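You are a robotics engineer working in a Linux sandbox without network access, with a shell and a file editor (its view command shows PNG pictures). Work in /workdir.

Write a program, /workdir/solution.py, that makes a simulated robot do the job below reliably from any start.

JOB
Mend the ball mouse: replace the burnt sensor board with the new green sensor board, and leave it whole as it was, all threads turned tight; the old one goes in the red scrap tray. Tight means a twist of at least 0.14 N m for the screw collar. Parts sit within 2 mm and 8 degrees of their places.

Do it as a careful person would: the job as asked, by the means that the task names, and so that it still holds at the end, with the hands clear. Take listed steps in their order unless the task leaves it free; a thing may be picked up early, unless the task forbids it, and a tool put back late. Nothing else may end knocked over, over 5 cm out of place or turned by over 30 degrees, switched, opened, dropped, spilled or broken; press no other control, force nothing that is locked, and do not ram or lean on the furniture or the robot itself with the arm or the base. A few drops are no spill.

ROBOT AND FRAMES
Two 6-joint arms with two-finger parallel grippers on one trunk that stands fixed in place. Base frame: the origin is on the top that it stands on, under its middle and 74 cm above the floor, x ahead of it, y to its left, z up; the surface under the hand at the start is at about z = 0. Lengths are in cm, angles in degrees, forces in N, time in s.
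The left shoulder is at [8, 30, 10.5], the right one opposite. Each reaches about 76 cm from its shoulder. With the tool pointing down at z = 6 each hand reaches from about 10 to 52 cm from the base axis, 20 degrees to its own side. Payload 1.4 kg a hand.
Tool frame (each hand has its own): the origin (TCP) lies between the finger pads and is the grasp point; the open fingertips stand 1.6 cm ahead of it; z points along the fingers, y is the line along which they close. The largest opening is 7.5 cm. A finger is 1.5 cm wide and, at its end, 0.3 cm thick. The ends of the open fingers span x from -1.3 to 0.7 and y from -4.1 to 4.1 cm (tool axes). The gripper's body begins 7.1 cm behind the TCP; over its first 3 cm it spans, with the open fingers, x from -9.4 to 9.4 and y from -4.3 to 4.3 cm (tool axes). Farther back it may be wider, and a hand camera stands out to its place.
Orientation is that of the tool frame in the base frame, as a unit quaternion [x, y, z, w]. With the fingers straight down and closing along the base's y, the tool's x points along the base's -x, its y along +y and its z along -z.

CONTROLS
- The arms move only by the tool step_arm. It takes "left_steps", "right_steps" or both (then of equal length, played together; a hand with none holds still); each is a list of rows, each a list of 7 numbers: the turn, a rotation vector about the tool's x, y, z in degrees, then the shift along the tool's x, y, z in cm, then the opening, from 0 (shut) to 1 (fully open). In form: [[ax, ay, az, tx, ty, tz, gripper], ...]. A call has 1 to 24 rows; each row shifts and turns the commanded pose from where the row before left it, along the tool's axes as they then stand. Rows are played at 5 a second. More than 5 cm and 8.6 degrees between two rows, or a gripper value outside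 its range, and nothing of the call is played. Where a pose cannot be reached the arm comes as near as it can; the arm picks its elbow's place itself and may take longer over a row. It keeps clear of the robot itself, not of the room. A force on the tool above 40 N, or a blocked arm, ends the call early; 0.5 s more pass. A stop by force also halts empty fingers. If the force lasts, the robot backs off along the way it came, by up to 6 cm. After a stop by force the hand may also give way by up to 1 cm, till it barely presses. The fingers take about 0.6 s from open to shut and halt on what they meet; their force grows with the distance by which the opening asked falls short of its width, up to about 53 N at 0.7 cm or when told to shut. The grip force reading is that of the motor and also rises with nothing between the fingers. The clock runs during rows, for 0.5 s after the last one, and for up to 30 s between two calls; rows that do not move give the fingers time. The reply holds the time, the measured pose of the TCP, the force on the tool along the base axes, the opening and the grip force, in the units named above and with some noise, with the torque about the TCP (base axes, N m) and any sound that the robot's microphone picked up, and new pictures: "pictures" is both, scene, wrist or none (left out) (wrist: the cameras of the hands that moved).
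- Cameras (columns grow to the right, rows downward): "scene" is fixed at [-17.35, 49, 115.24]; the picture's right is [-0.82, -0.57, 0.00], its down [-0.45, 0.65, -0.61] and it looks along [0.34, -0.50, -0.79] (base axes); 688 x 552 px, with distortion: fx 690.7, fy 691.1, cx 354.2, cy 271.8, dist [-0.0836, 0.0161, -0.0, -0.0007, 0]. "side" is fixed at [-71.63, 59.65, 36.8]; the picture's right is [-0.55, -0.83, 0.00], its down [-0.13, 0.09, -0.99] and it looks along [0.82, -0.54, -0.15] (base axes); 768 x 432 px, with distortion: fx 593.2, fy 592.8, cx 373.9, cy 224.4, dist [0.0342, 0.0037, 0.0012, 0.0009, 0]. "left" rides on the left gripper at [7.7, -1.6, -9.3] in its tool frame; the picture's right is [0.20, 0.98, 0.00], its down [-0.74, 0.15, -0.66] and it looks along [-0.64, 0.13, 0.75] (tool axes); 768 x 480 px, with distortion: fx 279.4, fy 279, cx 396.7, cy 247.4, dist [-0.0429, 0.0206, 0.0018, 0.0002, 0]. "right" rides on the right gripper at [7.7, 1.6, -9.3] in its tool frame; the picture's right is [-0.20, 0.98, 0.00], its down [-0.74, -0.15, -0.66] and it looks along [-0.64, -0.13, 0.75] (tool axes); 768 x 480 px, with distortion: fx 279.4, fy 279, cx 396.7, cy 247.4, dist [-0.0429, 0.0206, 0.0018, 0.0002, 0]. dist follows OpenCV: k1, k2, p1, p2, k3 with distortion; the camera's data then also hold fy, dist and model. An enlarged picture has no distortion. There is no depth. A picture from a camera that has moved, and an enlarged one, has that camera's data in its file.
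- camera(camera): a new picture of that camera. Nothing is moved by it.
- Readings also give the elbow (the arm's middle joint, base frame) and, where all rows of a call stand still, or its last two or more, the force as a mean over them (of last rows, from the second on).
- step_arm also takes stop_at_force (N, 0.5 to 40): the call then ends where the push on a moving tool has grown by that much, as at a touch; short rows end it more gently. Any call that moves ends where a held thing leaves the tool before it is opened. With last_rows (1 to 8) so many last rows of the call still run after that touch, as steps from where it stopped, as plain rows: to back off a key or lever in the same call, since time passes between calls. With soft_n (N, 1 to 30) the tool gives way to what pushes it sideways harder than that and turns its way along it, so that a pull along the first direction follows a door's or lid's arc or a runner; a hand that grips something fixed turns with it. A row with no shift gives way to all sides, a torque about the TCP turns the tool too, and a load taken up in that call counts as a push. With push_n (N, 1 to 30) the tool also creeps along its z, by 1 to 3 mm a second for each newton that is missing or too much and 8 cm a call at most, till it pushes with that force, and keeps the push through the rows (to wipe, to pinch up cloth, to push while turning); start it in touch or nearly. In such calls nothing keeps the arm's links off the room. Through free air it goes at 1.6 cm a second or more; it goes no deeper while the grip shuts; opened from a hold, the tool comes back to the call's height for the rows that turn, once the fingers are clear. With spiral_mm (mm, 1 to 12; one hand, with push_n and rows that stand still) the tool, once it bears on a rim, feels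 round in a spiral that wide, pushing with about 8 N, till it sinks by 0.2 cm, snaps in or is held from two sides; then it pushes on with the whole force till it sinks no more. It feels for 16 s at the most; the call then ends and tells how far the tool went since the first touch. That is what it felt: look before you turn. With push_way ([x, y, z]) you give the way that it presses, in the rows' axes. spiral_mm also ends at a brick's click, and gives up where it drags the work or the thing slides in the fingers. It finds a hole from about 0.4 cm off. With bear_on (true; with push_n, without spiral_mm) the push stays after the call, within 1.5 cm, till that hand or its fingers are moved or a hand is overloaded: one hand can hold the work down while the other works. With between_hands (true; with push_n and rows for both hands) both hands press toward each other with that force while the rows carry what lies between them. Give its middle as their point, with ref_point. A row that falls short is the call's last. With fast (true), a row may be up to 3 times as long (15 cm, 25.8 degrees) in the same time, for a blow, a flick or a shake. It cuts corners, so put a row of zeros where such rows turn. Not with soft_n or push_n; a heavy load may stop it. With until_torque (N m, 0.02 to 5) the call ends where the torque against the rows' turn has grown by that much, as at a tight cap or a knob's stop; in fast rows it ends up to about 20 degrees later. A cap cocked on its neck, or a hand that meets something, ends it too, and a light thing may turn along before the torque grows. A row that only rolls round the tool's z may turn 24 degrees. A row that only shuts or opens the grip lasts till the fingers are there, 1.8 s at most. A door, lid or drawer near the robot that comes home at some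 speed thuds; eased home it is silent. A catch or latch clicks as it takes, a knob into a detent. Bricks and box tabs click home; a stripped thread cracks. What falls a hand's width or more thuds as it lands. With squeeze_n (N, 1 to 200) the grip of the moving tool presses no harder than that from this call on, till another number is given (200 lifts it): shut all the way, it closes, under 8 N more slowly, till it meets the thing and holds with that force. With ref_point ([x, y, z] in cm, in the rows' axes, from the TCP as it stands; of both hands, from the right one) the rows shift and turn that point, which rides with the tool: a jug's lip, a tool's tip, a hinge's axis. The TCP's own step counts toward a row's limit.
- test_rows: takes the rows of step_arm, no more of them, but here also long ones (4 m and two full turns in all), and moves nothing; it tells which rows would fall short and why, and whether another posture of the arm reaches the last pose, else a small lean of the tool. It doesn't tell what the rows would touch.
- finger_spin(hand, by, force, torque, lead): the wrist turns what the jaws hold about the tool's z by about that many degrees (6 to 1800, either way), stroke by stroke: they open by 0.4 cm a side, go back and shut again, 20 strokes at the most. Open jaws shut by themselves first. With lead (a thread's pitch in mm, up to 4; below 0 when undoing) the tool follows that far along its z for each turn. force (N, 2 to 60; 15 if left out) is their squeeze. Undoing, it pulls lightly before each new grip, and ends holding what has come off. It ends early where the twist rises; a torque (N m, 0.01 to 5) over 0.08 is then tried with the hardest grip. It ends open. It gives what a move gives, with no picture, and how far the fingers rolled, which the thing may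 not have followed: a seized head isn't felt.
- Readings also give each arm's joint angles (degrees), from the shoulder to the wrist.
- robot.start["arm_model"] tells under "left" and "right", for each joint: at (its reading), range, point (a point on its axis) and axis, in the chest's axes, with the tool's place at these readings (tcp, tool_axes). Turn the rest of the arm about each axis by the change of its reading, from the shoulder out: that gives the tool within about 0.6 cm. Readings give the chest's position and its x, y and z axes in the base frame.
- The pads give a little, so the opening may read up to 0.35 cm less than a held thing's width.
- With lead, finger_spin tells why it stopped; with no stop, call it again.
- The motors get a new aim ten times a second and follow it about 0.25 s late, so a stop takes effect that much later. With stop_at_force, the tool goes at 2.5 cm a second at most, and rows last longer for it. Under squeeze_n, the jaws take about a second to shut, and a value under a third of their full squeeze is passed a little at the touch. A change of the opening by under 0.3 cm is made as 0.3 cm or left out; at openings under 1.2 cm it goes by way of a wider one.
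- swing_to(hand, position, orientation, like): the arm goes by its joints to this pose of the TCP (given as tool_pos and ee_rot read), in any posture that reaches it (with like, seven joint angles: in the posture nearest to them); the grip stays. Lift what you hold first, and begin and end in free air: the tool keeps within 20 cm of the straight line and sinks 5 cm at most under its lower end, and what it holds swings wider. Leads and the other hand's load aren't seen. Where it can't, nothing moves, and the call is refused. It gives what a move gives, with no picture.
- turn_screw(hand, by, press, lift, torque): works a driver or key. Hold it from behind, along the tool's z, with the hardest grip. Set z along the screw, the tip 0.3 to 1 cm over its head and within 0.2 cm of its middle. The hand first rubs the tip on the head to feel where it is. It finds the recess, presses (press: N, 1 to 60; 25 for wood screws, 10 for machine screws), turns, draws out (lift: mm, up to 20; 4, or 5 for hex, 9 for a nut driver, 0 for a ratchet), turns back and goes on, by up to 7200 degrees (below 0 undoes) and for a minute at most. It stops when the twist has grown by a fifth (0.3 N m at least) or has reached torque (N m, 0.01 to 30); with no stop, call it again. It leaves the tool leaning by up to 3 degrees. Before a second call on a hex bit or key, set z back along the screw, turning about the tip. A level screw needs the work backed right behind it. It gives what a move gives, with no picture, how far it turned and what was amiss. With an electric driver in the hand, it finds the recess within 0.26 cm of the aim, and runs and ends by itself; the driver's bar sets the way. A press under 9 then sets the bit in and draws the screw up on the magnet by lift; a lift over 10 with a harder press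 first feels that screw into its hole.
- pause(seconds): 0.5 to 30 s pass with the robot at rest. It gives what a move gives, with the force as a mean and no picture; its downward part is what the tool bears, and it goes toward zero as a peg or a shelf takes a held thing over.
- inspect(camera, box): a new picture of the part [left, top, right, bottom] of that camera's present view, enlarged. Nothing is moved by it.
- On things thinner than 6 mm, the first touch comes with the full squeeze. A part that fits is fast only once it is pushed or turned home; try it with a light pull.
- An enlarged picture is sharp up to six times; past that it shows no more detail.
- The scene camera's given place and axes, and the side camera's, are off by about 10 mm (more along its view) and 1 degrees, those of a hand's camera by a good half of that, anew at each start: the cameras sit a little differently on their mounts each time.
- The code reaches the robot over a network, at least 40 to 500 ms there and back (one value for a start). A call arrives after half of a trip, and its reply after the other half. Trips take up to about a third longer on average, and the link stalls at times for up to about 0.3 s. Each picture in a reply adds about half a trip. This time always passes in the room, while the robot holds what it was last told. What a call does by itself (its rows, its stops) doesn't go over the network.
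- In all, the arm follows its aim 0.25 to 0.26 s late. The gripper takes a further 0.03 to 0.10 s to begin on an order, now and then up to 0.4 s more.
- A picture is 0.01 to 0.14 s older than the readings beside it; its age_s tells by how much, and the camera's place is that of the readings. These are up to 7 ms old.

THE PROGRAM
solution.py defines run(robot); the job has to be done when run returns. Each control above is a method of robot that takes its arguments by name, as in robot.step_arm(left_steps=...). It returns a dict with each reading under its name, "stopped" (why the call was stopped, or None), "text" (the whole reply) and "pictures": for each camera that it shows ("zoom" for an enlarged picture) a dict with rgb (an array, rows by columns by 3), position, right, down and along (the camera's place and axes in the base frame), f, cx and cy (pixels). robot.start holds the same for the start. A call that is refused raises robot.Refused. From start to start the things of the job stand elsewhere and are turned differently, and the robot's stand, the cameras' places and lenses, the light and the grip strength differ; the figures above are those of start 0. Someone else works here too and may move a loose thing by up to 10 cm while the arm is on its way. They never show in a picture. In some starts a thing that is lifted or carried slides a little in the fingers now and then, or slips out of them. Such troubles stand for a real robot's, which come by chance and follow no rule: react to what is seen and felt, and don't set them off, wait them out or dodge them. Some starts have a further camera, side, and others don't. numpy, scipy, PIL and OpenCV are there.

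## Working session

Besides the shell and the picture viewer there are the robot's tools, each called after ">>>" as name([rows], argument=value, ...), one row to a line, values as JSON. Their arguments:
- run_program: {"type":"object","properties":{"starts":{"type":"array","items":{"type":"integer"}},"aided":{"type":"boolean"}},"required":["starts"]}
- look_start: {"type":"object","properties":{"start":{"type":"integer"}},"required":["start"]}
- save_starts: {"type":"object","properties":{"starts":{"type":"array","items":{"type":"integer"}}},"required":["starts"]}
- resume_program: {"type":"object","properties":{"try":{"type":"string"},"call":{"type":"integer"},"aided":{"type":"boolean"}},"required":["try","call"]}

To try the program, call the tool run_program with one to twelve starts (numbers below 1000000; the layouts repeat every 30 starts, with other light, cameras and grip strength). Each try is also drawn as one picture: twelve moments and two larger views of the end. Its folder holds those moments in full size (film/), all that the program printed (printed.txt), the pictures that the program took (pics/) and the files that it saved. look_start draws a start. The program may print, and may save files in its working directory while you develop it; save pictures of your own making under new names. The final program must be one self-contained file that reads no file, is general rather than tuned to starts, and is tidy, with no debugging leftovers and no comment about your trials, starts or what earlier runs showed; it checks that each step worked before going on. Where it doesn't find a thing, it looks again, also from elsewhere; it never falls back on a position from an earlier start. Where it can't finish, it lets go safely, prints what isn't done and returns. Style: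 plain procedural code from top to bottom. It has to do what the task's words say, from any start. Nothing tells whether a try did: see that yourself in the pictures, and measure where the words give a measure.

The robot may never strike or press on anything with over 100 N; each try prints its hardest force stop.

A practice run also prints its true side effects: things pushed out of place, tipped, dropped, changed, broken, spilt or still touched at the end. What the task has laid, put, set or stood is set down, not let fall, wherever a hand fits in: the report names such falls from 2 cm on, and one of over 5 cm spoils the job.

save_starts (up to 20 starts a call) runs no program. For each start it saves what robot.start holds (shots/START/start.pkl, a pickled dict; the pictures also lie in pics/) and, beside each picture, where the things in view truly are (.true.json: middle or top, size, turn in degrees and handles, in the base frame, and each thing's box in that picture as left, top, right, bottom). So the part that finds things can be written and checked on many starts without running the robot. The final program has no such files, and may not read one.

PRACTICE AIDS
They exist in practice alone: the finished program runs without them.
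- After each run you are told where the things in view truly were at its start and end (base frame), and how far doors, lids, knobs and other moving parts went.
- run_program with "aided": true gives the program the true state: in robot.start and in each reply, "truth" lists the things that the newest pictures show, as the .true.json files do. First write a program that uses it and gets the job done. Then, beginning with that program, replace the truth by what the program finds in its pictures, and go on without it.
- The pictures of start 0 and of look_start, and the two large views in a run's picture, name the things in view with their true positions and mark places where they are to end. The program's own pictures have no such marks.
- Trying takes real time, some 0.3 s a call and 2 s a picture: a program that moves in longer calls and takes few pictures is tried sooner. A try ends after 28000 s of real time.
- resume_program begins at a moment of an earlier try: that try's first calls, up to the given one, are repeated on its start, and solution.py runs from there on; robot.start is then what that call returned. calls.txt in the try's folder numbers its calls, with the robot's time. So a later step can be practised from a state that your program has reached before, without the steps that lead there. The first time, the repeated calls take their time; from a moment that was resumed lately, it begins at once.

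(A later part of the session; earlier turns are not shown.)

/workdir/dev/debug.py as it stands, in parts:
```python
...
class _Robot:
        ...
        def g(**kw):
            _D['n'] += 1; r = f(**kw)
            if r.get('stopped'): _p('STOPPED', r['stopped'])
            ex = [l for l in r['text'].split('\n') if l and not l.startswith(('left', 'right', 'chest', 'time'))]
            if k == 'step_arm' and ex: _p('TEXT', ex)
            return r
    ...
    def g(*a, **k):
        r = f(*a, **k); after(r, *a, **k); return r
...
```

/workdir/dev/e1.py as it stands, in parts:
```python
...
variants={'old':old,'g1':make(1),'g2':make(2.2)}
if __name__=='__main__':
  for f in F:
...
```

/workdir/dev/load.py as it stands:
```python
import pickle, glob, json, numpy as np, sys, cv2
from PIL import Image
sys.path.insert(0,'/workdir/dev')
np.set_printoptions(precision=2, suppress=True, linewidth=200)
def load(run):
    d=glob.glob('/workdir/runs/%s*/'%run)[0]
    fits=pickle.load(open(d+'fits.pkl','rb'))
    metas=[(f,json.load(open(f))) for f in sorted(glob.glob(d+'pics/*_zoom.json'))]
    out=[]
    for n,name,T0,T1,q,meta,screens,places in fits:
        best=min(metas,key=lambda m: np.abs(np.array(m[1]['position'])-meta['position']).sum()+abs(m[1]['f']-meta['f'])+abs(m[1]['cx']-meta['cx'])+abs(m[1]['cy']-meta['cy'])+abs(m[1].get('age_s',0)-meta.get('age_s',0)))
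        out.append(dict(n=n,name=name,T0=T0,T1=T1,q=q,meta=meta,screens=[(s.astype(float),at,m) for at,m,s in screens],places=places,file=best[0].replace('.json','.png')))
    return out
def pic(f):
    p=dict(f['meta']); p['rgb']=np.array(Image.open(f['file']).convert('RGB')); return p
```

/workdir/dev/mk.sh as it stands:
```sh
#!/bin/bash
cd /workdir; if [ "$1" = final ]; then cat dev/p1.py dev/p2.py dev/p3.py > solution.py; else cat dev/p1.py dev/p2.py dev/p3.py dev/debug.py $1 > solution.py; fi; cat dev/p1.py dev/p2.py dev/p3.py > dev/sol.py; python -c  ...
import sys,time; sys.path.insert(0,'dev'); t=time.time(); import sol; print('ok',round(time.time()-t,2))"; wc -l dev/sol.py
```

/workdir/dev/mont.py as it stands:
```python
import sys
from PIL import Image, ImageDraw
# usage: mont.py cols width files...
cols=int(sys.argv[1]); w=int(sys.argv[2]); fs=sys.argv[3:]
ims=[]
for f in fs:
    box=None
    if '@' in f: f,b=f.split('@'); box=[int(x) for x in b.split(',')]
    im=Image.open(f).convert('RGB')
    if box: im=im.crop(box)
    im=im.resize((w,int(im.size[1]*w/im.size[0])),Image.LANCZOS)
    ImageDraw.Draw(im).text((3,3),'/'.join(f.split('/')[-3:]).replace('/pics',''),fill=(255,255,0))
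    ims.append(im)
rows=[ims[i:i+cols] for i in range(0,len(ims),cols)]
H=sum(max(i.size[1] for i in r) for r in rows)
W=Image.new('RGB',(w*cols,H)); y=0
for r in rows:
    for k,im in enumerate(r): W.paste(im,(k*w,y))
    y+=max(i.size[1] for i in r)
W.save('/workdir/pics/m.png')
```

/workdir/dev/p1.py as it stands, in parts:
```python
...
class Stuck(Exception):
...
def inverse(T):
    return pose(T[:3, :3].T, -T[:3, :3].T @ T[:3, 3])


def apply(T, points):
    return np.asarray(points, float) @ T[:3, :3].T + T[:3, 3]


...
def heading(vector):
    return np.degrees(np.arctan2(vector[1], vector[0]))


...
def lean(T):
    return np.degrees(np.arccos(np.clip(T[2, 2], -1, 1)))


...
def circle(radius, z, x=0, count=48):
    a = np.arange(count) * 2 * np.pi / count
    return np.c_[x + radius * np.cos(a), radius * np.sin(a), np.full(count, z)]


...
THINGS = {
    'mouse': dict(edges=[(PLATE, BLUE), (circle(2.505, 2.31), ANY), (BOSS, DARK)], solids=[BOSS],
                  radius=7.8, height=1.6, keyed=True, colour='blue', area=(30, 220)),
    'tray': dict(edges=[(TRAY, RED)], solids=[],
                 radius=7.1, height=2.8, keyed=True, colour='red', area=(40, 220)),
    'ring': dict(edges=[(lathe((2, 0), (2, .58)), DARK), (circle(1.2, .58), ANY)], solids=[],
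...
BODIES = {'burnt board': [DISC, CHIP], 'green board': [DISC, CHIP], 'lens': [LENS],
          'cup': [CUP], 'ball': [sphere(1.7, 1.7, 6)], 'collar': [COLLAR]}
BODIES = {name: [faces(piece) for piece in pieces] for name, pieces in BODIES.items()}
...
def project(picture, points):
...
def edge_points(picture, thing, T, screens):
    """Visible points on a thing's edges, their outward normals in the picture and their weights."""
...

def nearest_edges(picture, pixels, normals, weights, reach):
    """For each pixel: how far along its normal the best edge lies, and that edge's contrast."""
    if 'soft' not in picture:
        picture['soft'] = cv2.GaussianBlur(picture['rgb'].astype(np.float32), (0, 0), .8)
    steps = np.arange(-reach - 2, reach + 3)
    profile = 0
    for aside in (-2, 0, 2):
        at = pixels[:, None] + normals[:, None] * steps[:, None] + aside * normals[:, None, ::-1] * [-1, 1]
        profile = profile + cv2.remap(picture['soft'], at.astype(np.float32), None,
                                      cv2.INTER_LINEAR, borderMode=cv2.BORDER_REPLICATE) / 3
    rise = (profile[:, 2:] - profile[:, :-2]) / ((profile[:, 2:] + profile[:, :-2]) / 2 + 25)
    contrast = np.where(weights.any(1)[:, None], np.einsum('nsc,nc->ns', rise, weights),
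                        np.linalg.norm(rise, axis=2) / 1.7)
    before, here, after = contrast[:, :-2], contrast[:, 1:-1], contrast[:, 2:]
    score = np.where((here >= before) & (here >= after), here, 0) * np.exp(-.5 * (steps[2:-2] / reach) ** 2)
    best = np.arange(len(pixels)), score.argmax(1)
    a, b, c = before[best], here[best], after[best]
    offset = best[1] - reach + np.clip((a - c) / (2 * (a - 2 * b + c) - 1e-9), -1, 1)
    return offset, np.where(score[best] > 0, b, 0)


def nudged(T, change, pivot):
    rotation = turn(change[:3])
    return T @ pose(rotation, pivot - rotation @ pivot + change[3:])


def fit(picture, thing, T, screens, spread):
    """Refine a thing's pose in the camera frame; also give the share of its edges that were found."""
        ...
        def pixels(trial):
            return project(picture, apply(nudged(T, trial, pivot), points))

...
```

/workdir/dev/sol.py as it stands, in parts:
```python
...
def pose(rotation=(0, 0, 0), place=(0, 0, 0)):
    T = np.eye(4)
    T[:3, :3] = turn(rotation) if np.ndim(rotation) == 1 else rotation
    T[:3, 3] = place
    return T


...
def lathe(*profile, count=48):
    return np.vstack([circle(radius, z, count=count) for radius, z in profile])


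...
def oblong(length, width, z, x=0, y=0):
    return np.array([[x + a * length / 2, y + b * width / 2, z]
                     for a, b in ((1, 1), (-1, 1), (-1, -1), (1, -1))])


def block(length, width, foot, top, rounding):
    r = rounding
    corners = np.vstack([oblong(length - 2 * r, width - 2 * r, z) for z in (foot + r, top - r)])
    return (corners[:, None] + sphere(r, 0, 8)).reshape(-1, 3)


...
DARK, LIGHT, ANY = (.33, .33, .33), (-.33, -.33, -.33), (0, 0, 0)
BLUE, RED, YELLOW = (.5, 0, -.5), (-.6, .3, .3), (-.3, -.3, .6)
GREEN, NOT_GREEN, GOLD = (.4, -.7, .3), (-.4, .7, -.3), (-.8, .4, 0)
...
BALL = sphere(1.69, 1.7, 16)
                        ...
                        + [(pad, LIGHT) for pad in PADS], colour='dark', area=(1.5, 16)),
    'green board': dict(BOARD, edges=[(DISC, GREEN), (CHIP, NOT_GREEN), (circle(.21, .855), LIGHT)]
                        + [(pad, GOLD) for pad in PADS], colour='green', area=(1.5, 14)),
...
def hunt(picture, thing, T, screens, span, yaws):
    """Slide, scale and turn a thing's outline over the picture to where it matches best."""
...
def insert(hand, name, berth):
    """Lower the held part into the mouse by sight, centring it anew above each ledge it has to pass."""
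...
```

```bash
cd /workdir && cat >> dev/load.py <<'E'
def overlay(p,thing,T,screens,out,S):
    P,N,W=S.edge_points(p,thing,T,screens); uv=S.project(p,S.apply(T,P)); off,g=S.nearest_edges(p,uv,N,W,3)
    im=(255*(p['rgb']/255.)**.7).astype(np.uint8)
    for u,ok in zip(uv,(np.abs(off)<1.5)&(g>.026)):
        cv2.circle(im,tuple((u*16).round().astype(int)),20,(0,255,0) if ok else (255,0,255),-1,cv2.LINE_AA,4)
    Image.fromarray(im).save(out)
E
python - <<'E'
import sys; sys.path.insert(0,'/workdir/dev')
from load import *
F=load('014')
print([(f['n'],f['file'][-12:-9]) for f in F if f['name']=='ball'])
print([(f['n'],f['file'][-12:-9]) for f in F if f['name']=='burnt board'])
E
R=runs/014_start23; python dev/mont.py 2 760 $R/f0162_ball*.jpg $R/f0171_ball_4[0-9].jpg | true; ls $R/f0171*
```

```text
[(154, '177'), (158, '181'), (162, '185'), (166, '189'), (169, '193'), (171, '195'), (171, '195'), (171, '195'), (171, '195'), (171, '195'), (180, '204'), (180, '204'), (180, '204'), (180, '204'), (180, '204'), (186, '211'), (186, '211'), (186, '211'), (186, '211'), (186, '211'), (196, '222')]
[(351, '386'), (356, '391'), (359, '394'), (367, '402'), (371, '406'), (374, '410'), (376, '412'), (383, '419'), (384, '420'), (388, '424'), (404, '441'), (408, '445'), (411, '448'), (414, '451'), (416, '453'), (418, '455'), (419, '456'), (422, '459'), (437, '475'), (441, '479'), (443, '481'), (445, '483'), (447, '485'), (449, '487'), (451, '489'), (453, '491'), (454, '492'), (457, '496'), (473, '512'), (477, '516'), (479, '518'), (481, '520'), (483, '522'), (485, '525'), (486, '526'), (489, '529'), (505, '545'), (509, '549'), (512, '552'), (515, '555'), (517, '557'), (519, '560'), (520, '561'), (523, '564'), (538, '579'), (542, '583'), (544, '585'), (547, '588'), (549, '590'), (551,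 '592'), (552, '593'), (555, '596'), (570, '612'), (574, '616'), (577, '619'), (579, '621'), (582, '624'), (584, '626'), (586, '628'), (587, '629'), (590, '632'), (607, '650')]
runs/014_start23/f0171_ball_43.jpg
runs/014_start23/f0171_ball_47.jpg
runs/014_start23/f0171_ball_48.jpg
runs/014_start23/f0171_ball_49.jpg
```

```bash
cd /workdir && R=runs/014_start23; python dev/mont.py 2 760 $R/pics/185_zoom.png $R/f0162_ball*.jpg $R/pics/195_zoom.png $R/pics/204_zoom.png  $R/pics/402_zoom.png $R/pics/406_zoom.png
```

```text
(no output)
```

View /workdir/pics/m.png

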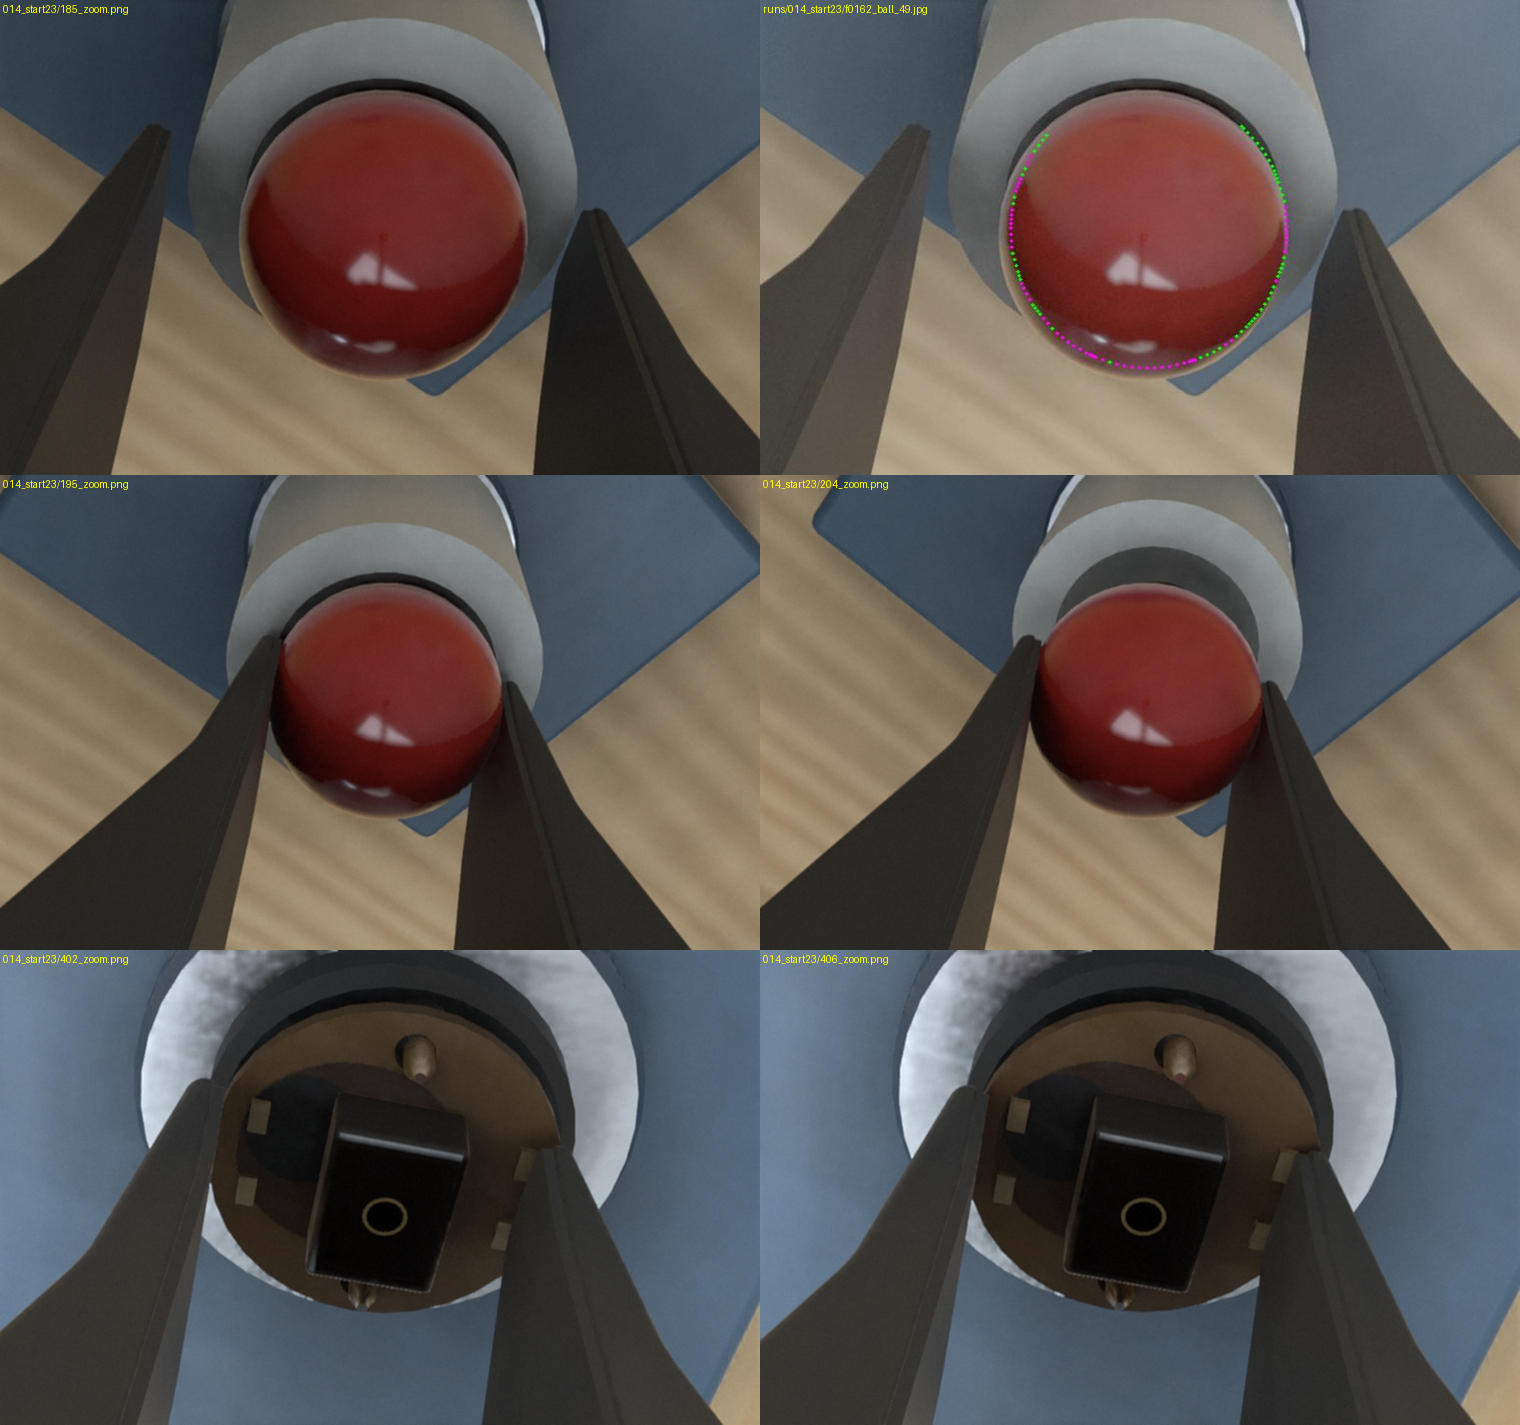

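```bash
cd /workdir && python - <<'E'
import re
s=open('dev/p1.py').read()
a=s.index('def nearest_edges'); b=s.index('def nudged')
s=s[:a]+'''def nearest_edges(picture, pixels, normals, weights, reach):
    """For each pixel: how far along its normal the best edge lies, and that edge's contrast."""
    if 'soft' not in picture:
        picture['soft'] = cv2.GaussianBlur(picture['rgb'].astype(np.float32), (0, 0), .8)
    steps = np.arange(-reach - 4, reach + 5)
    profile = 0
    for aside in (-2, 0, 2):
        at = pixels[:, None] + normals[:, None] * steps[:, None] + aside * normals[:, None, ::-1] * [-1, 1]
        profile = profile + cv2.remap(picture['soft'], at.astype(np.float32), None,
                                      cv2.INTER_LINEAR, borderMode=cv2.BORDER_REPLICATE) / 3
    slope = profile[:, 2:] - profile[:, :-2]
    rise = slope / (profile[:, 1:-1] + 25)
    contrast = np.where(weights.any(1)[:, None], np.einsum('nsc,nc->ns', rise, weights),
                        np.linalg.norm(rise, axis=2) / 1.7)
    here = contrast[:, 3:-3]
    peaks = np.where((here >= contrast[:, 2:-4]) & (here >= contrast[:, 4:-2]), here, 0)
    rows = np.arange(len(pixels))
    best = (peaks * np.exp(-.5 * (steps[4:-4] / reach) ** 2)).argmax(1)
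    steepness = np.linalg.norm(slope, axis=2)
    top = best + 1 + steepness[rows[:, None], best[:, None] + np.arange(1, 6)].argmax(1)
    a, b, c = (steepness[rows, top + k] for k in (-1, 0, 1))
    return top - reach - 3 + np.clip((a - c) / (2 * (a - 2 * b + c) - 1e-9), -1, 1), peaks[rows, best]


'''+s[b:]
open('dev/p1.py','w').write(s)
E
dev/mk.sh; cat > dev/e2.py <<'E'
import sys; sys.path.insert(0,'/workdir/dev')
from load import *
import sol
from sol import *
F=load(sys.argv[1])
def scr(f,name,Tm):
    # screens: fingers + parts above
    return f['screens']
for name in sys.argv[2:]:
  for f in F:
    if f['name']==name and f['q']>.3:
        th=THINGS[name]
        m=[g for g in F if g['name']=='mouse' and 0<f['n']-g['n']<=1]
        if not m: continue
        m=m[-1]
        cam=m['places']['mouse']@inverse(m['T1'])
        sc=list(m['screens'])+[(pc,m['T1']@inverse(m['places']['mouse'])@m['places'][o],-.03) for o in BODIES if o in m['places'] for pc in BODIES[o]]
        Tm,qm=fit(pic(m),THINGS['mouse'],m['T1'],sc,(3,3,6,1,1,1))
        T,q=fit(pic(f),th,f['T1'],f['screens'],(3,3,6 if th['keyed'] else .1,1,1,1))
        R=inverse(Tm)@T
        e=inverse(Tm)[:3,3]; ray_=(R[:3,3]-e); 
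        k=(th['seat']-e[2])/ray_[2]
        print(f['n'],name,'q %.2f qm %.2f'%(q,qm),'dm new/old %.4f'%(np.linalg.norm(Tm[:3,3])/np.linalg.norm(m['T1'][:3,3])),R[:3,3],'yaw %.1f lean %.1f'%(heading(R[:,0]),lean(R)),'scale %.4f'%k,'snapped',e+k*ray_,'eye',e)
E
python dev/e2.py 014 lens "burnt board" cup collar
```

```text
ok 0.46
1190 dev/sol.py
252 lens q 0.97 qm 1.00 dm new/old 0.9967 [-0.19  0.01  3.19] yaw -0.0 lean 0.3 scale 0.9822 snapped [-0.06  0.03  3.45] eye [ 7.03  1.26 18.  ]
256 lens q 0.97 qm 1.00 dm new/old 0.9971 [-0.17  0.    3.26] yaw 0.1 lean 0.4 scale 0.9840 snapped [-0.06  0.03  3.45] eye [ 6.68  1.42 15.2 ]
264 lens q 0.89 qm 0.99 dm new/old 0.9971 [-0.17  0.01  3.28] yaw 0.0 lean 0.4 scale 0.9843 snapped [-0.07  0.03  3.45] eye [ 6.65  1.42 13.93]
267 lens q 0.86 qm 0.98 dm new/old 0.9971 [-0.17  0.    3.28] yaw -0.0 lean 0.4 scale 0.9843 snapped [-0.07  0.03  3.45] eye [ 6.63  1.67 14.11]
351 burnt board q 0.95 qm 0.95 dm new/old 0.9969 [0.06 0.05 3.28] yaw -0.2 lean 0.1 scale 0.9994 snapped [0.05 0.05 3.29] eye [-8.24  4.9  17.91]
356 burnt board q 0.85 qm 1.00 dm new/old 0.9967 [0.04 0.08 3.26] yaw -0.0 lean 0.1 scale 0.9978 snapped [0.05 0.08 3.29] eye [ 7.86  0.51 17.91]
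359 burnt board q 0.91 qm 0.99 dm new/old 0.9972 [0.02 0.04 3.29] yaw -0.1 lean 0.1 scale 0.9996 snapped [0.02 0.04 3.29] eye [ 6.84  1.39 15.65]
367 burnt board q 0.91 qm 0.98 dm new/old 0.9969 [0.05 0.03 3.3 ] yaw 0.2 lean 0.3 scale 1.0010 snapped [0.04 0.03 3.29] eye [ 6.94  1.48 14.46]
371 burnt board q 0.91 qm 0.99 dm new/old 0.9971 [0.04 0.04 3.29] yaw 0.2 lean 0.2 scale 1.0003 snapped [0.04 0.04 3.29] eye [ 6.82  1.56 14.2 ]
374 burnt board q 0.92 qm 0.98 dm new/old 0.9971 [0.04 0.03 3.3 ] yaw 0.1 lean 0.4 scale 1.0009 snapped [0.04 0.02 3.29] eye [ 6.85  1.56 14.19]
201 cup q 0.95 qm 0.95 dm new/old 0.9964 [-0.09  0.02  2.17] yaw -0.1 lean 0.1 scale 0.9925 snapped [-0.05 -0.02  2.3 ] eye [ 4.54 -5.25 19.71]
204 cup q 0.96 qm 0.96 dm new/old 0.9971 [-0.09  0.02  2.22] yaw 0.0 lean 0.1 scale 0.9949 snapped [-0.07 -0.01  2.3 ] eye [ 4.52 -5.27 17.38]
212 cup q 0.80 qm 0.95 dm new/old 0.9971 [-0.09  0.01  2.25] yaw 0.0 lean 0.1 scale 0.9957 snapped [-0.07 -0.01  2.3 ] eye [ 4.56 -5.23 14.53]
215 cup q 0.79 qm 0.97 dm new/old 0.9971 [-0.09  0.01  2.25] yaw 0.0 lean 0.0 scale 0.9958 snapped [-0.07 -0.01  2.3 ] eye [ 4.58 -5.23 14.36]
37 collar q 0.85 qm 1.00 dm new/old 0.9976 [ 0.05 -0.02  1.79] yaw 0.0 lean 0.4 scale 1.0116 snapped [-0.    0.04  1.65] eye [ 4.44 -5.26 13.67]
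48 collar q 0.85 qm 1.00 dm new/old 0.9977 [ 0.02 -0.05  1.9 ] yaw 0.0 lean 0.4 scale 1.0207 snapped [-0.07  0.06  1.65] eye [ 4.43 -5.21 13.8 ]
62 collar q 0.80 qm 1.00 dm new/old 0.9976 [ 0.03 -0.06  2.01] yaw 0.0 lean 0.4 scale 1.0308 snapped [-0.1   0.1   1.65] eye [ 4.51 -5.15 13.69]
72 collar q 0.84 qm 1.00 dm new/old 0.9975 [ 0.04 -0.03  2.11] yaw 0.0 lean 0.3 scale 1.0392 snapped [-0.13  0.18  1.65] eye [ 4.52 -5.22 13.72]
82 collar q 0.82 qm 1.00 dm new/old 0.9975 [ 0.01 -0.02  2.19] yaw -0.0 lean 0.3 scale 1.0473 snapped [-0.2   0.23  1.65] eye [ 4.43 -5.26 13.67]
93 collar q 0.79 qm 1.00 dm new/old 0.9975 [0.01 0.04 2.18] yaw 0.0 lean 0.5 scale 1.0455 snapped [-0.19  0.28  1.65] eye [ 4.47 -5.24 13.73]
99 collar q 0.85 qm 1.00 dm new/old 0.9967 [0.01 0.01 2.2 ] yaw 0.0 lean 0.4 scale 1.0275 snapped [-0.11  0.15  1.65] eye [ 4.53 -5.13 22.03]
103 collar q 0.81 qm 1.00 dm new/old 0.9976 [0.02 0.01 2.2 ] yaw 0.0 lean 0.5 scale 1.0310 snapped [-0.12  0.17  1.65] eye [ 4.5  -5.15 19.88]
111 collar q 0.79 qm 1.00 dm new/old 0.9975 [0.02 0.03 2.18] yaw 0.0 lean 0.4 scale 1.0447 snapped [-0.18  0.26  1.65] eye [ 4.56 -5.23 14.15]
```

```bash
cd /workdir && cat > dev/dims.py <<'E'
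import sys; sys.path.insert(0,'/workdir/dev')
from load import *
import sol
from sol import *
from scipy.optimize import least_squares
MODELS={
 'lens':(lambda p:[(block(p[0],p[1],0,p[2],.04),YELLOW),(circle(p[3],p[2]+p[4]),DARK)],[2.112,1.913,1.063,.394,0]),
 'cup':(lambda p:[(lathe((p[0],0),(p[0],p[1])),ANY),(circle(p[0],p[1]),(0,0,-1)),(circle(p[2],p[1]),ANY),(circle(p[3],p[4]),ANY)],[2.43,3.69,1.715,.795,2.78]),
 'collar':(lambda p:[(lathe((p[0],0),(p[0],p[1]),(p[2],p[3])),DARK),(circle(p[2],p[3]),ANY),(circle(p[4],p[3]),ANY)],[3,4.3,2.13,5.85,1.63]),
 'burnt board':(lambda p:[(lathe((p[0],0),(p[0],p[1])),ANY),(circle(p[2],p[3]),LIGHT)]+[(oblong(p[4],p[5],p[6],x*p[7],y*p[8]),LIGHT) for x in(-1,1) for y in(-1,1)],[1.665,.155,.21,.855,.33,.19,.228,.4,1.253]),
 'green board':(lambda p:[(lathe((p[0],0),(p[0],p[1])),GREEN),(block(p[9],p[10],p[1],p[3],.04),NOT_GREEN),(circle(p[2],p[3]),LIGHT)]+[(oblong(p[4],p[5],p[6],x*p[7],y*p[8]),GOLD) for x in(-1,1) for y in(-1,1)],[1.665,.155,.21,.855,.33,.19,.228,.4,1.253,1.59,1.19]),
}
def go(name,runs,tight=None):
    mk,p=MODELS[name]; p=np.array(p); th=dict(THINGS[name]); views=[]
    for run in runs:
        F=load(run)
        for f in F:
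            if f['name']!=name or f['q']<.65: continue
            m=[g for g in F if g['name']=='mouse' and 0<f['n']-g['n']<=1]
            Tm=None
            if m and (tight is None or f['n'] in tight):
                m=m[-1]
                sc=list(m['screens'])+[(pc,m['T1']@inverse(m['places']['mouse'])@m['places'][o],-.03) for o in BODIES if o in m['places'] for pc in BODIES[o]]
                Tm,qm=fit(pic(m),THINGS['mouse'],m['T1'],sc,(3,3,6,1,1,1))
                if abs((inverse(Tm)@f['T1'])[2,3]-th['seat'])>.35: Tm=None
            views.append(dict(p=pic(f),T=f['T1'],s=f['screens'],Tm=Tm,n=f['n']))
    views=[v for v in views if v['Tm'] is not None]+[v for v in views if v['Tm'] is None][:12]
    for it in range(3):
        obs=[]
        for v in views:
            th['edges']=mk(p); v['T'],q=fit(v['p'],th,v['T'],v['s'],(3,3,6 if th['keyed'] else .1,1,1,1)); o=[]
            for e in th['edges']:
                P,N,W=edge_points(v['p'],dict(th,edges=[e]),v['T'],v['s'])
                if len(P)==0: o.append((N,np.zeros(0))); continue
                uv=project(v['p'],apply(v['T'],P)); off,g=nearest_edges(v['p'],uv,N,W,3); k=g>.03
                o.append((N[k],(uv[k]*N[k]).sum(1)+off[k]))
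            obs.append(o)
        def res(x):
            E=mk(x[:len(p)]); r=[(x[:len(p)]-p)/.3]
            for i,(v,o) in enumerate(zip(views,obs)):
                d=x[len(p)+6*i:len(p)+6*i+6]; T=v['T']@pose(d[:3],d[3:]); r.append(d[:3]/[3,3,1])
                for (S,_),(N,c) in zip(E,o): r.append((N@project(v['p'],apply(T,S)).T).max(1)-c)
                if v['Tm'] is not None:
                    R=inverse(v['Tm'])@T; r.append(np.r_[(R[2,3]-th['seat'])*300,R[:2,2]*300])
            return np.concatenate(r)
        s=least_squares(res,np.r_[p,np.zeros(6*len(views))],loss='soft_l1',f_scale=.7,max_nfev=12,x_scale=np.r_[np.ones(len(p))*.1,np.tile([1,1,1,.1,.1,.1],len(views))],diff_step=None)
        p=s.x[:len(p)]
        for i,v in enumerate(views): d=s.x[len(p)+6*i:len(p)+6*i+6]; v['T']=v['T']@pose(d[:3],d[3:])
        print(name,np.round(p,3).tolist(),'med',np.median(np.abs(s.fun)))
    print([(v['n'],(inverse(v['Tm'])@v['T'])[:3,3].round(2).tolist()) for v in views if v['Tm'] is not None])
if __name__=='__main__':
    go('lens',['014']); go('cup',['014']); go('collar',['014'],[37]); go('burnt board',['014'])
E
time python dev/dims.py; python - <<'E'
import json
t=json.load(open('/workdir/shots/23/pics/000_scene.true.json')) if False else None
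import glob
f=glob.glob('/workdir/shots/23/**/*scene*true.json',recursive=True)[0]
for x in (lambda d: d if isinstance(d,list) else d.get('things',d))(json.load(open(f))): print(x)
E
```

```text
lens [2.108, 1.911, 1.053, 0.396, 0.009] med 0.13163999061814025
lens [2.096, 1.907, 1.064, 0.397, 0.006] med 0.10085441512154603
lens [2.1, 1.903, 1.066, 0.397, 0.007] med 0.09992939263128164
[(256, [-0.05, 0.03, 3.45]), (264, [-0.06, 0.03, 3.45]), (267, [-0.06, 0.03, 3.45])]
cup [2.416, 3.716, 1.708, 0.796, 2.809] med 0.1517948238775375
cup [2.415, 3.718, 1.709, 0.796, 2.81] med 0.13916388612136643
cup [2.416, 3.716, 1.709, 0.796, 2.809] med 0.1370684424920654
[(201, [-0.05, -0.02, 2.27]), (204, [-0.05, -0.02, 2.3]), (212, [-0.05, -0.03, 2.3]), (215, [-0.05, -0.03, 2.3])]
collar [2.986, 4.345, 2.113, 5.893, 1.624] med 0.33578242764710353
collar [2.978, 4.361, 2.107, 5.903, 1.619] med 0.329506508812222
collar [2.974, 4.375, 2.104, 5.909, 1.617] med 0.3340015803224503
[(37, [0.01, 0.02, 1.65])]
burnt board [1.661, 0.162, 0.205, 0.872, 0.317, 0.174, 0.249, 0.403, 1.258] med 0.14224356705332752
burnt board [1.661, 0.164, 0.205, 0.873, 0.317, 0.174, 0.25, 0.403, 1.258] med 0.12899536563764968
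burnt board [1.661, 0.164, 0.205, 0.873, 0.317, 0.174, 0.25, 0.403, 1.258] med 0.12861826209393712
[(351, [0.05, 0.05, 3.29]), (356, [0.06, 0.08, 3.29]), (359, [0.03, 0.04, 3.29]), (367, [0.04, 0.04, 3.29]), (371, [0.05, 0.04, 3.29]), (374, [0.04, 0.03, 3.29])]
{'name': 'green sensor board', 'centre': [38.8, 16.3, 1.6], 'size': [3.3, 3.3, 0.9], 'yaw': -51.0, 'tilt': 0, 'foot_top_z': [1.2, 2.1], 'box': [206, 158, 230, 180]}
{'name': 'red ball', 'centre': [25.8, 1.0, 6.7], 'size': [3.4, 3.4, 3.4], 'yaw': -90.0, 'tilt': 0, 'foot_top_z': [5.0, 8.4], 'box': [301, 244, 326, 268]}
{'name': 'screw collar', 'centre': [25.8, 1.0, 4.6], 'size': [5.9, 5.9, 5.9], 'yaw': -90.0, 'tilt': 0, 'foot_top_z': [1.6, 7.5], 'box': [291, 237, 337, 287]}
{'name': 'red scrap tray', 'top': [27.1, -26.9, 0.4], 'size': [10.4, 8.4], 'yaw': -91.0}
{'name': 'scrap tray', 'centre': [27.1, -26.9, 1.4], 'size': [11.0, 9.0, 2.8], 'yaw': -91.0, 'tilt': 0, 'foot_top_z': [0.0, 2.8], 'box': [475, 239, 561, 313]}
{'name': 'sensor rest', 'centre': [38.8, 16.3, 0.6], 'size': [5.0, 5.0, 1.2], 'yaw': -51.0, 'tilt': 0, 'foot_top_z': [0.0, 1.2], 'box': [195, 149, 243, 195]}
{'name': 'ball ring', 'centre': [23.8, 20.0, 0.3], 'size': [4.0, 4.0, 0.6], 'yaw': -90.0, 'tilt': 0, 'foot_top_z': [0.0, 0.6], 'box': [163, 256, 193, 285]}
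{'name': 'leaflet', 'centre': [55.9, -9.7, 13.3], 'size': [42.0, 19.3, 26.5], 'yaw': -86.0, 'tilt': 0, 'foot_top_z': [0.0, 26.5], 'box': [249, -18, 594, 142]}
{'name': 'thumb nut', 'centre': [35.8, 58.5, 0.6], 'size': [1.8, 1.8, 1.2], 'yaw': -90.0, 'tilt': 0, 'foot_top_z': [0.0, 1.2]}
{'name': 'mouse base', 'centre': [25.8, 1.0, 1.9], 'size': [12.0, 10.0, 3.8], 'yaw': -90.0, 'tilt': 0, 'foot_top_z': [0.0, 3.8], 'box': [268, 228, 362, 308]}
real	0m31.313s
user	0m40.972s
sys	0m0.216s
```

```bash
cd /workdir && R=runs/014_start23; ls $R/pics | grep -v zoom | grep png | head -20; ls $R/map*; python dev/mont.py 2 760 $(ls $R/pics/*_right.png | sed -n '2,3p') $(ls $R/pics/*_left.png | sed -n '2,3p') $(ls $R/map* | head -1) $R/pics/000_scene.png
```

```text
000_left.png
000_right.png
000_scene.png
000_side.png
008_right.png
017_right.png
024_left.png
029_left.png
155_left.png
258_left.png
301_left.png
321_left.png
340_left.png
364_left.png
423_left.png
458_left.png
495_left.png
528_left.png
563_left.png
595_left.png
runs/014_start23/map0027.png
runs/014_start23/map0607.png
```

View /workdir/pics/m.png

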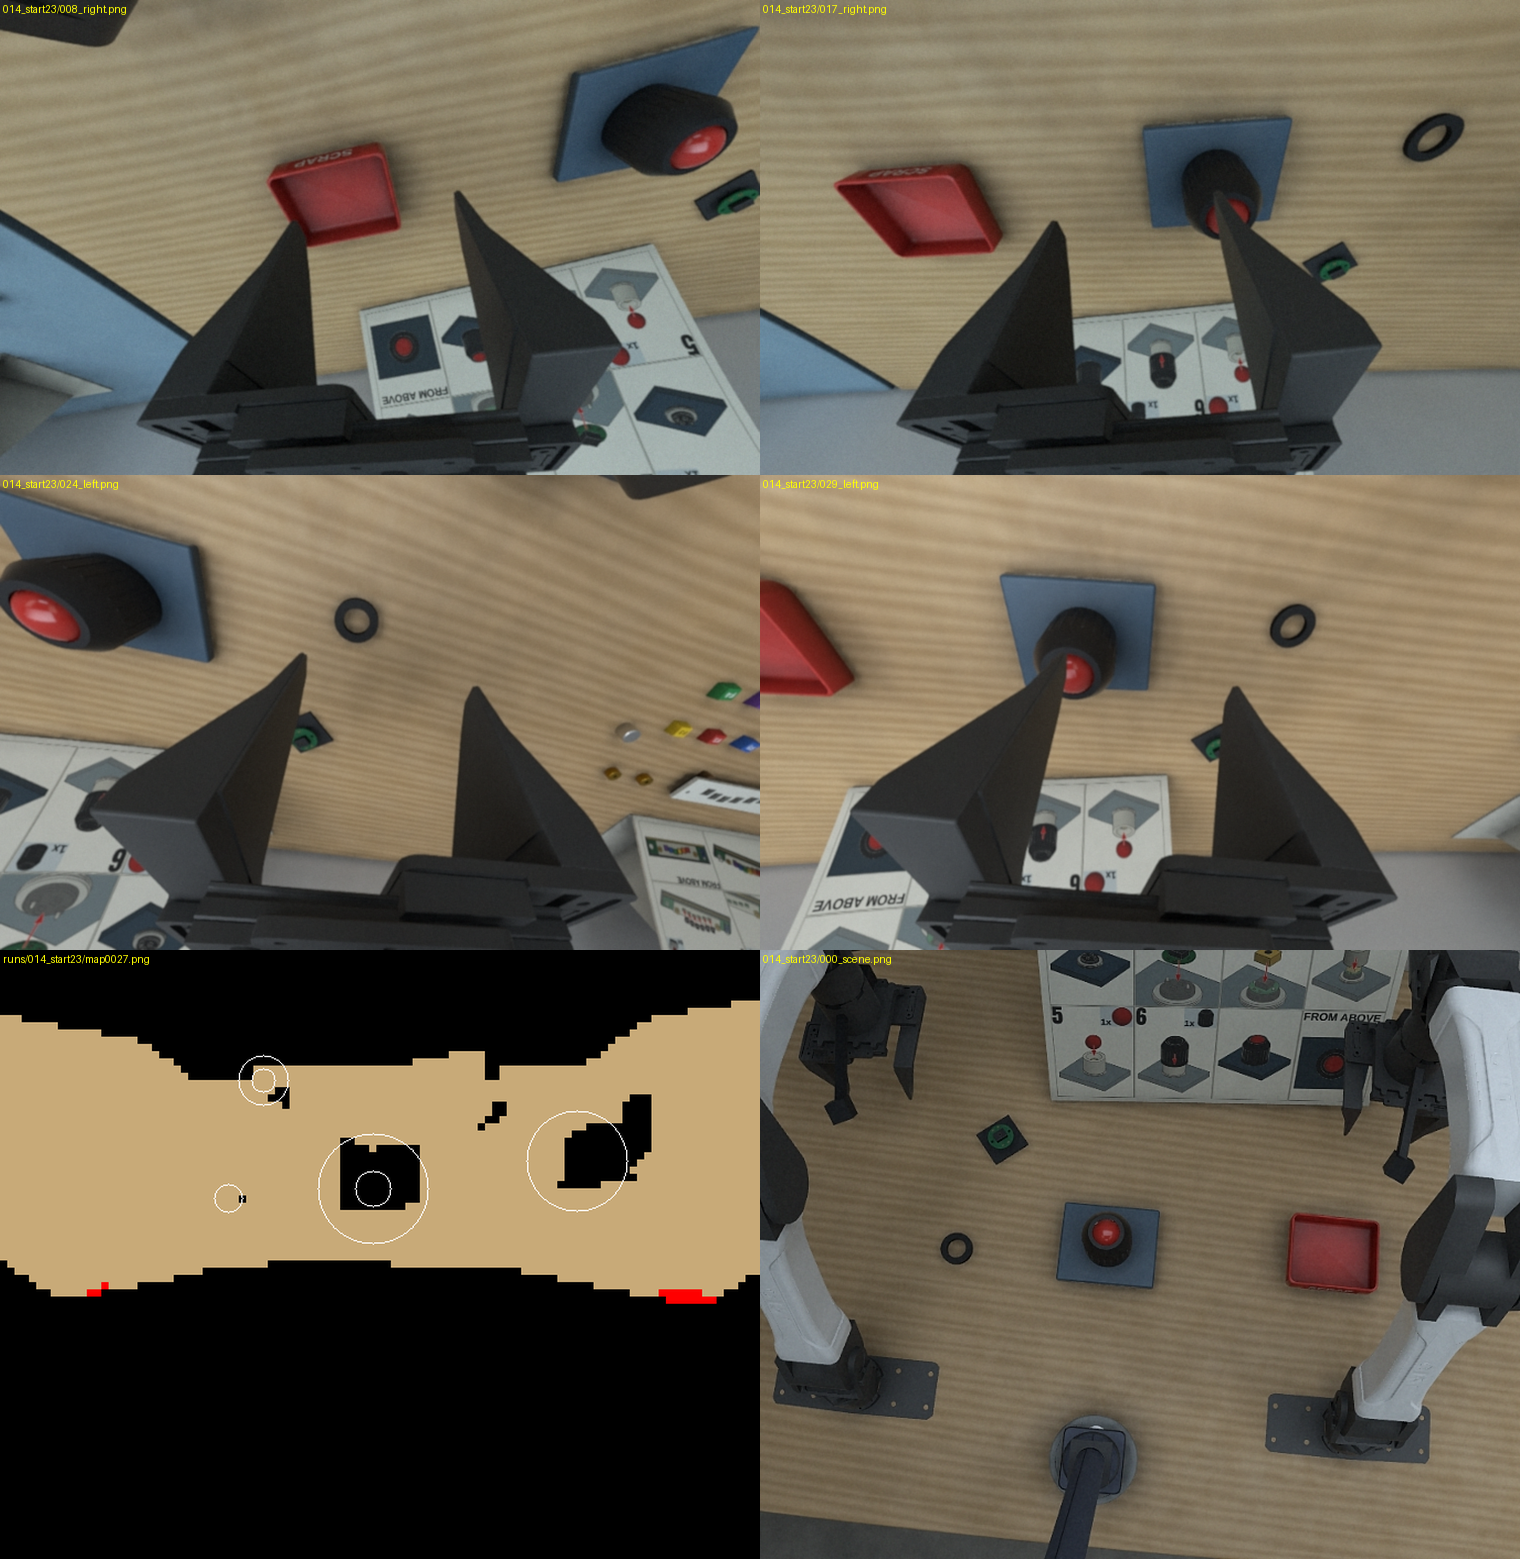

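```bash
cd /workdir && cat > dev/e3.py <<'E'
import sys; sys.path.insert(0,'/workdir/dev')
from load import *
import sol
from sol import *
F=load('014')
def small(p,f):
    k=min(1,f/p['f']); p=dict(p); p['rgb']=cv2.resize(p['rgb'],None,fx=k,fy=k,interpolation=cv2.INTER_AREA); p['f']*=k; p['cx']=(p['cx']+.5)*k-.5; p['cy']=(p['cy']+.5)*k-.5; p.pop('fy',None); return p
seen=set()
for f in F:
    if f['name']=='ball' and f['n'] not in seen:
        seen.add(f['n']); s='%d f%.0f'%(f['n'],f['meta']['f'])
        for ff,w in ((2000,RED),(500,RED),(350,RED),(350,(-.3,.45,.3)),(250,RED)):
            th=dict(THINGS['ball'],edges=[(BALL,w)])
            p=small(pic(f),ff); T=hunt(p,th,f['T0'],f['screens'],.5,[0])
            T,q=fit(p,th,T,f['screens'],(.1,.1,.1,1,1,1))
            s+=' | q%.2f d %.2f'%(q,np.linalg.norm(apply(T,[0,0,1.7])))
        m=[g for g in F if g['name']=='mouse' and 0<f['n']-g['n']<=1]
        if m: s+='  true %.2f'%np.linalg.norm(apply(m[-1]['T1'],[-.05,0,6.75]))
        print(s)
E
python dev/e3.py; grep -n "mouse\|STOP" runs/014*/dbg.txt | sed -n '1,24p'
```

```text
154 f1304 | q0.47 d 17.33 | q0.90 d 17.10 | q0.94 d 17.24 | q0.76 d 16.23 | q0.92 d 17.01  true 16.85
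158 f1181 | q0.81 d 14.72 | q0.86 d 14.90 | q0.89 d 15.06 | q0.69 d 14.35 | q0.91 d 15.31  true 14.71
162 f1015 | q0.49 d 12.37 | q0.76 d 12.45 | q0.90 d 12.54 | q0.69 d 11.67 | q0.92 d 12.64  true 12.10
166 f1015 | q0.49 d 12.39 | q0.76 d 12.46 | q0.86 d 12.59 | q0.70 d 11.71 | q0.92 d 12.62  true 12.13
169 f1022 | q0.49 d 12.59 | q0.74 d 12.63 | q0.88 d 12.74 | q0.68 d 11.85 | q0.92 d 12.84  true 12.23
171 f834 | q0.39 d 12.71 | q0.46 d 13.22 | q0.67 d 12.76 | q0.73 d 11.78 | q0.84 d 12.87
180 f834 | q0.47 d 12.23 | q0.78 d 12.50 | q0.82 d 12.53 | q0.93 d 12.52 | q0.74 d 12.29
186 f867 | q0.77 d 12.15 | q0.88 d 12.21 | q0.94 d 12.26 | q0.83 d 12.28 | q0.91 d 12.31
196 f1089 | q0.92 d 15.01 | q0.91 d 15.02 | q0.85 d 15.05 | q0.99 d 13.78 | q0.81 d 15.08
7:[8 7s] sight right mouse 2.5 True q 0.56 [26.52  0.07  0.04] yaw 91.6 lean 0.1
14:[16 12s] sight right mouse 3 True q 0.66 [26.44  1.96  0.01] yaw 94.0 lean 0.3
19:[22 18s] sight left mouse 3 False q 0.45 
20:[23 18s] sight left mouse 2.5 False q 0.52 
23:[27 22s] sight left mouse 3 True q 0.61 [24.41  0.96  0.06] yaw 87.7 lean 0.1
26:[30 28s] sight left mouse 2.5 True q 1.00 [24.51  0.84  0.04] yaw 88.4 lean 0.1
27:[32 29s] sight left mouse 0.6 True q 0.99 [24.59  0.75  0.04] yaw 88.5 lean 0.0
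28:[34 31s] sight left mouse 0.6 True q 1.00 [24.64  0.75  0.01] yaw 88.7 lean 0.1
29:[36 32s] sight left mouse 0.4 True q 1.00 [24.62  0.72  0.01] yaw 88.6 lean 0.0
30:[37 32s] sight left collar 0.4 True q 0.88 [ 0.06 -0.01  1.8 ] yaw 0.0 lean 0.4 in mouse
32:[44 49s] sight left mouse 0.6 True q 1.00 [24.58  0.7   0.01] yaw 88.6 lean 0.1
33:[47 51s] sight left mouse 0.4 True q 1.00 [24.58  0.71  0.01] yaw 88.6 lean 0.0
34:[48 51s] sight left collar 0.4 True q 0.84 [ 0.04 -0.07  1.91] yaw 0.0 lean 0.2 in mouse
36:[55 67s] sight left mouse 0.6 True q 1.00 [24.61  0.72  0.  ] yaw 88.6 lean 0.1
37:[61 72s] sight left mouse 0.4 True q 1.00 [24.59  0.73  0.01] yaw 88.7 lean 0.1
38:[62 72s] sight left collar 0.4 True q 0.74 [ 0.04 -0.08  2.02] yaw -0.0 lean 0.4 in mouse
40:[69 89s] sight left mouse 0.6 True q 1.00 [24.59  0.73  0.  ] yaw 88.6 lean 0.0
41:[71 90s] sight left mouse 0.4 True q 1.00 [24.61  0.72 -0.  ] yaw 88.6 lean 0.0
42:[72 90s] sight left collar 0.4 True q 0.83 [ 0.06 -0.01  2.11] yaw -0.0 lean 0.3 in mouse
44:[79 107s] sight left mouse 0.6 True q 1.00 [24.58  0.71 -0.02] yaw 88.5 lean 0.1
45:[81 108s] sight left mouse 0.4 True q 1.00 [24.59  0.71 -0.  ] yaw 88.6 lean 0.1
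46:[82 108s] sight left collar 0.4 True q 0.81 [ 0.03 -0.05  2.21] yaw -0.0 lean 0.1 in mouse
48:[89 125s] sight left mouse 0.6 True q 1.00 [24.56  0.73  0.01] yaw 88.6 lean 0.1
49:[92 127s] sight left mouse 0.4 True q 1.00 [24.56  0.74  0.02] yaw 88.6 lean 0.1
```

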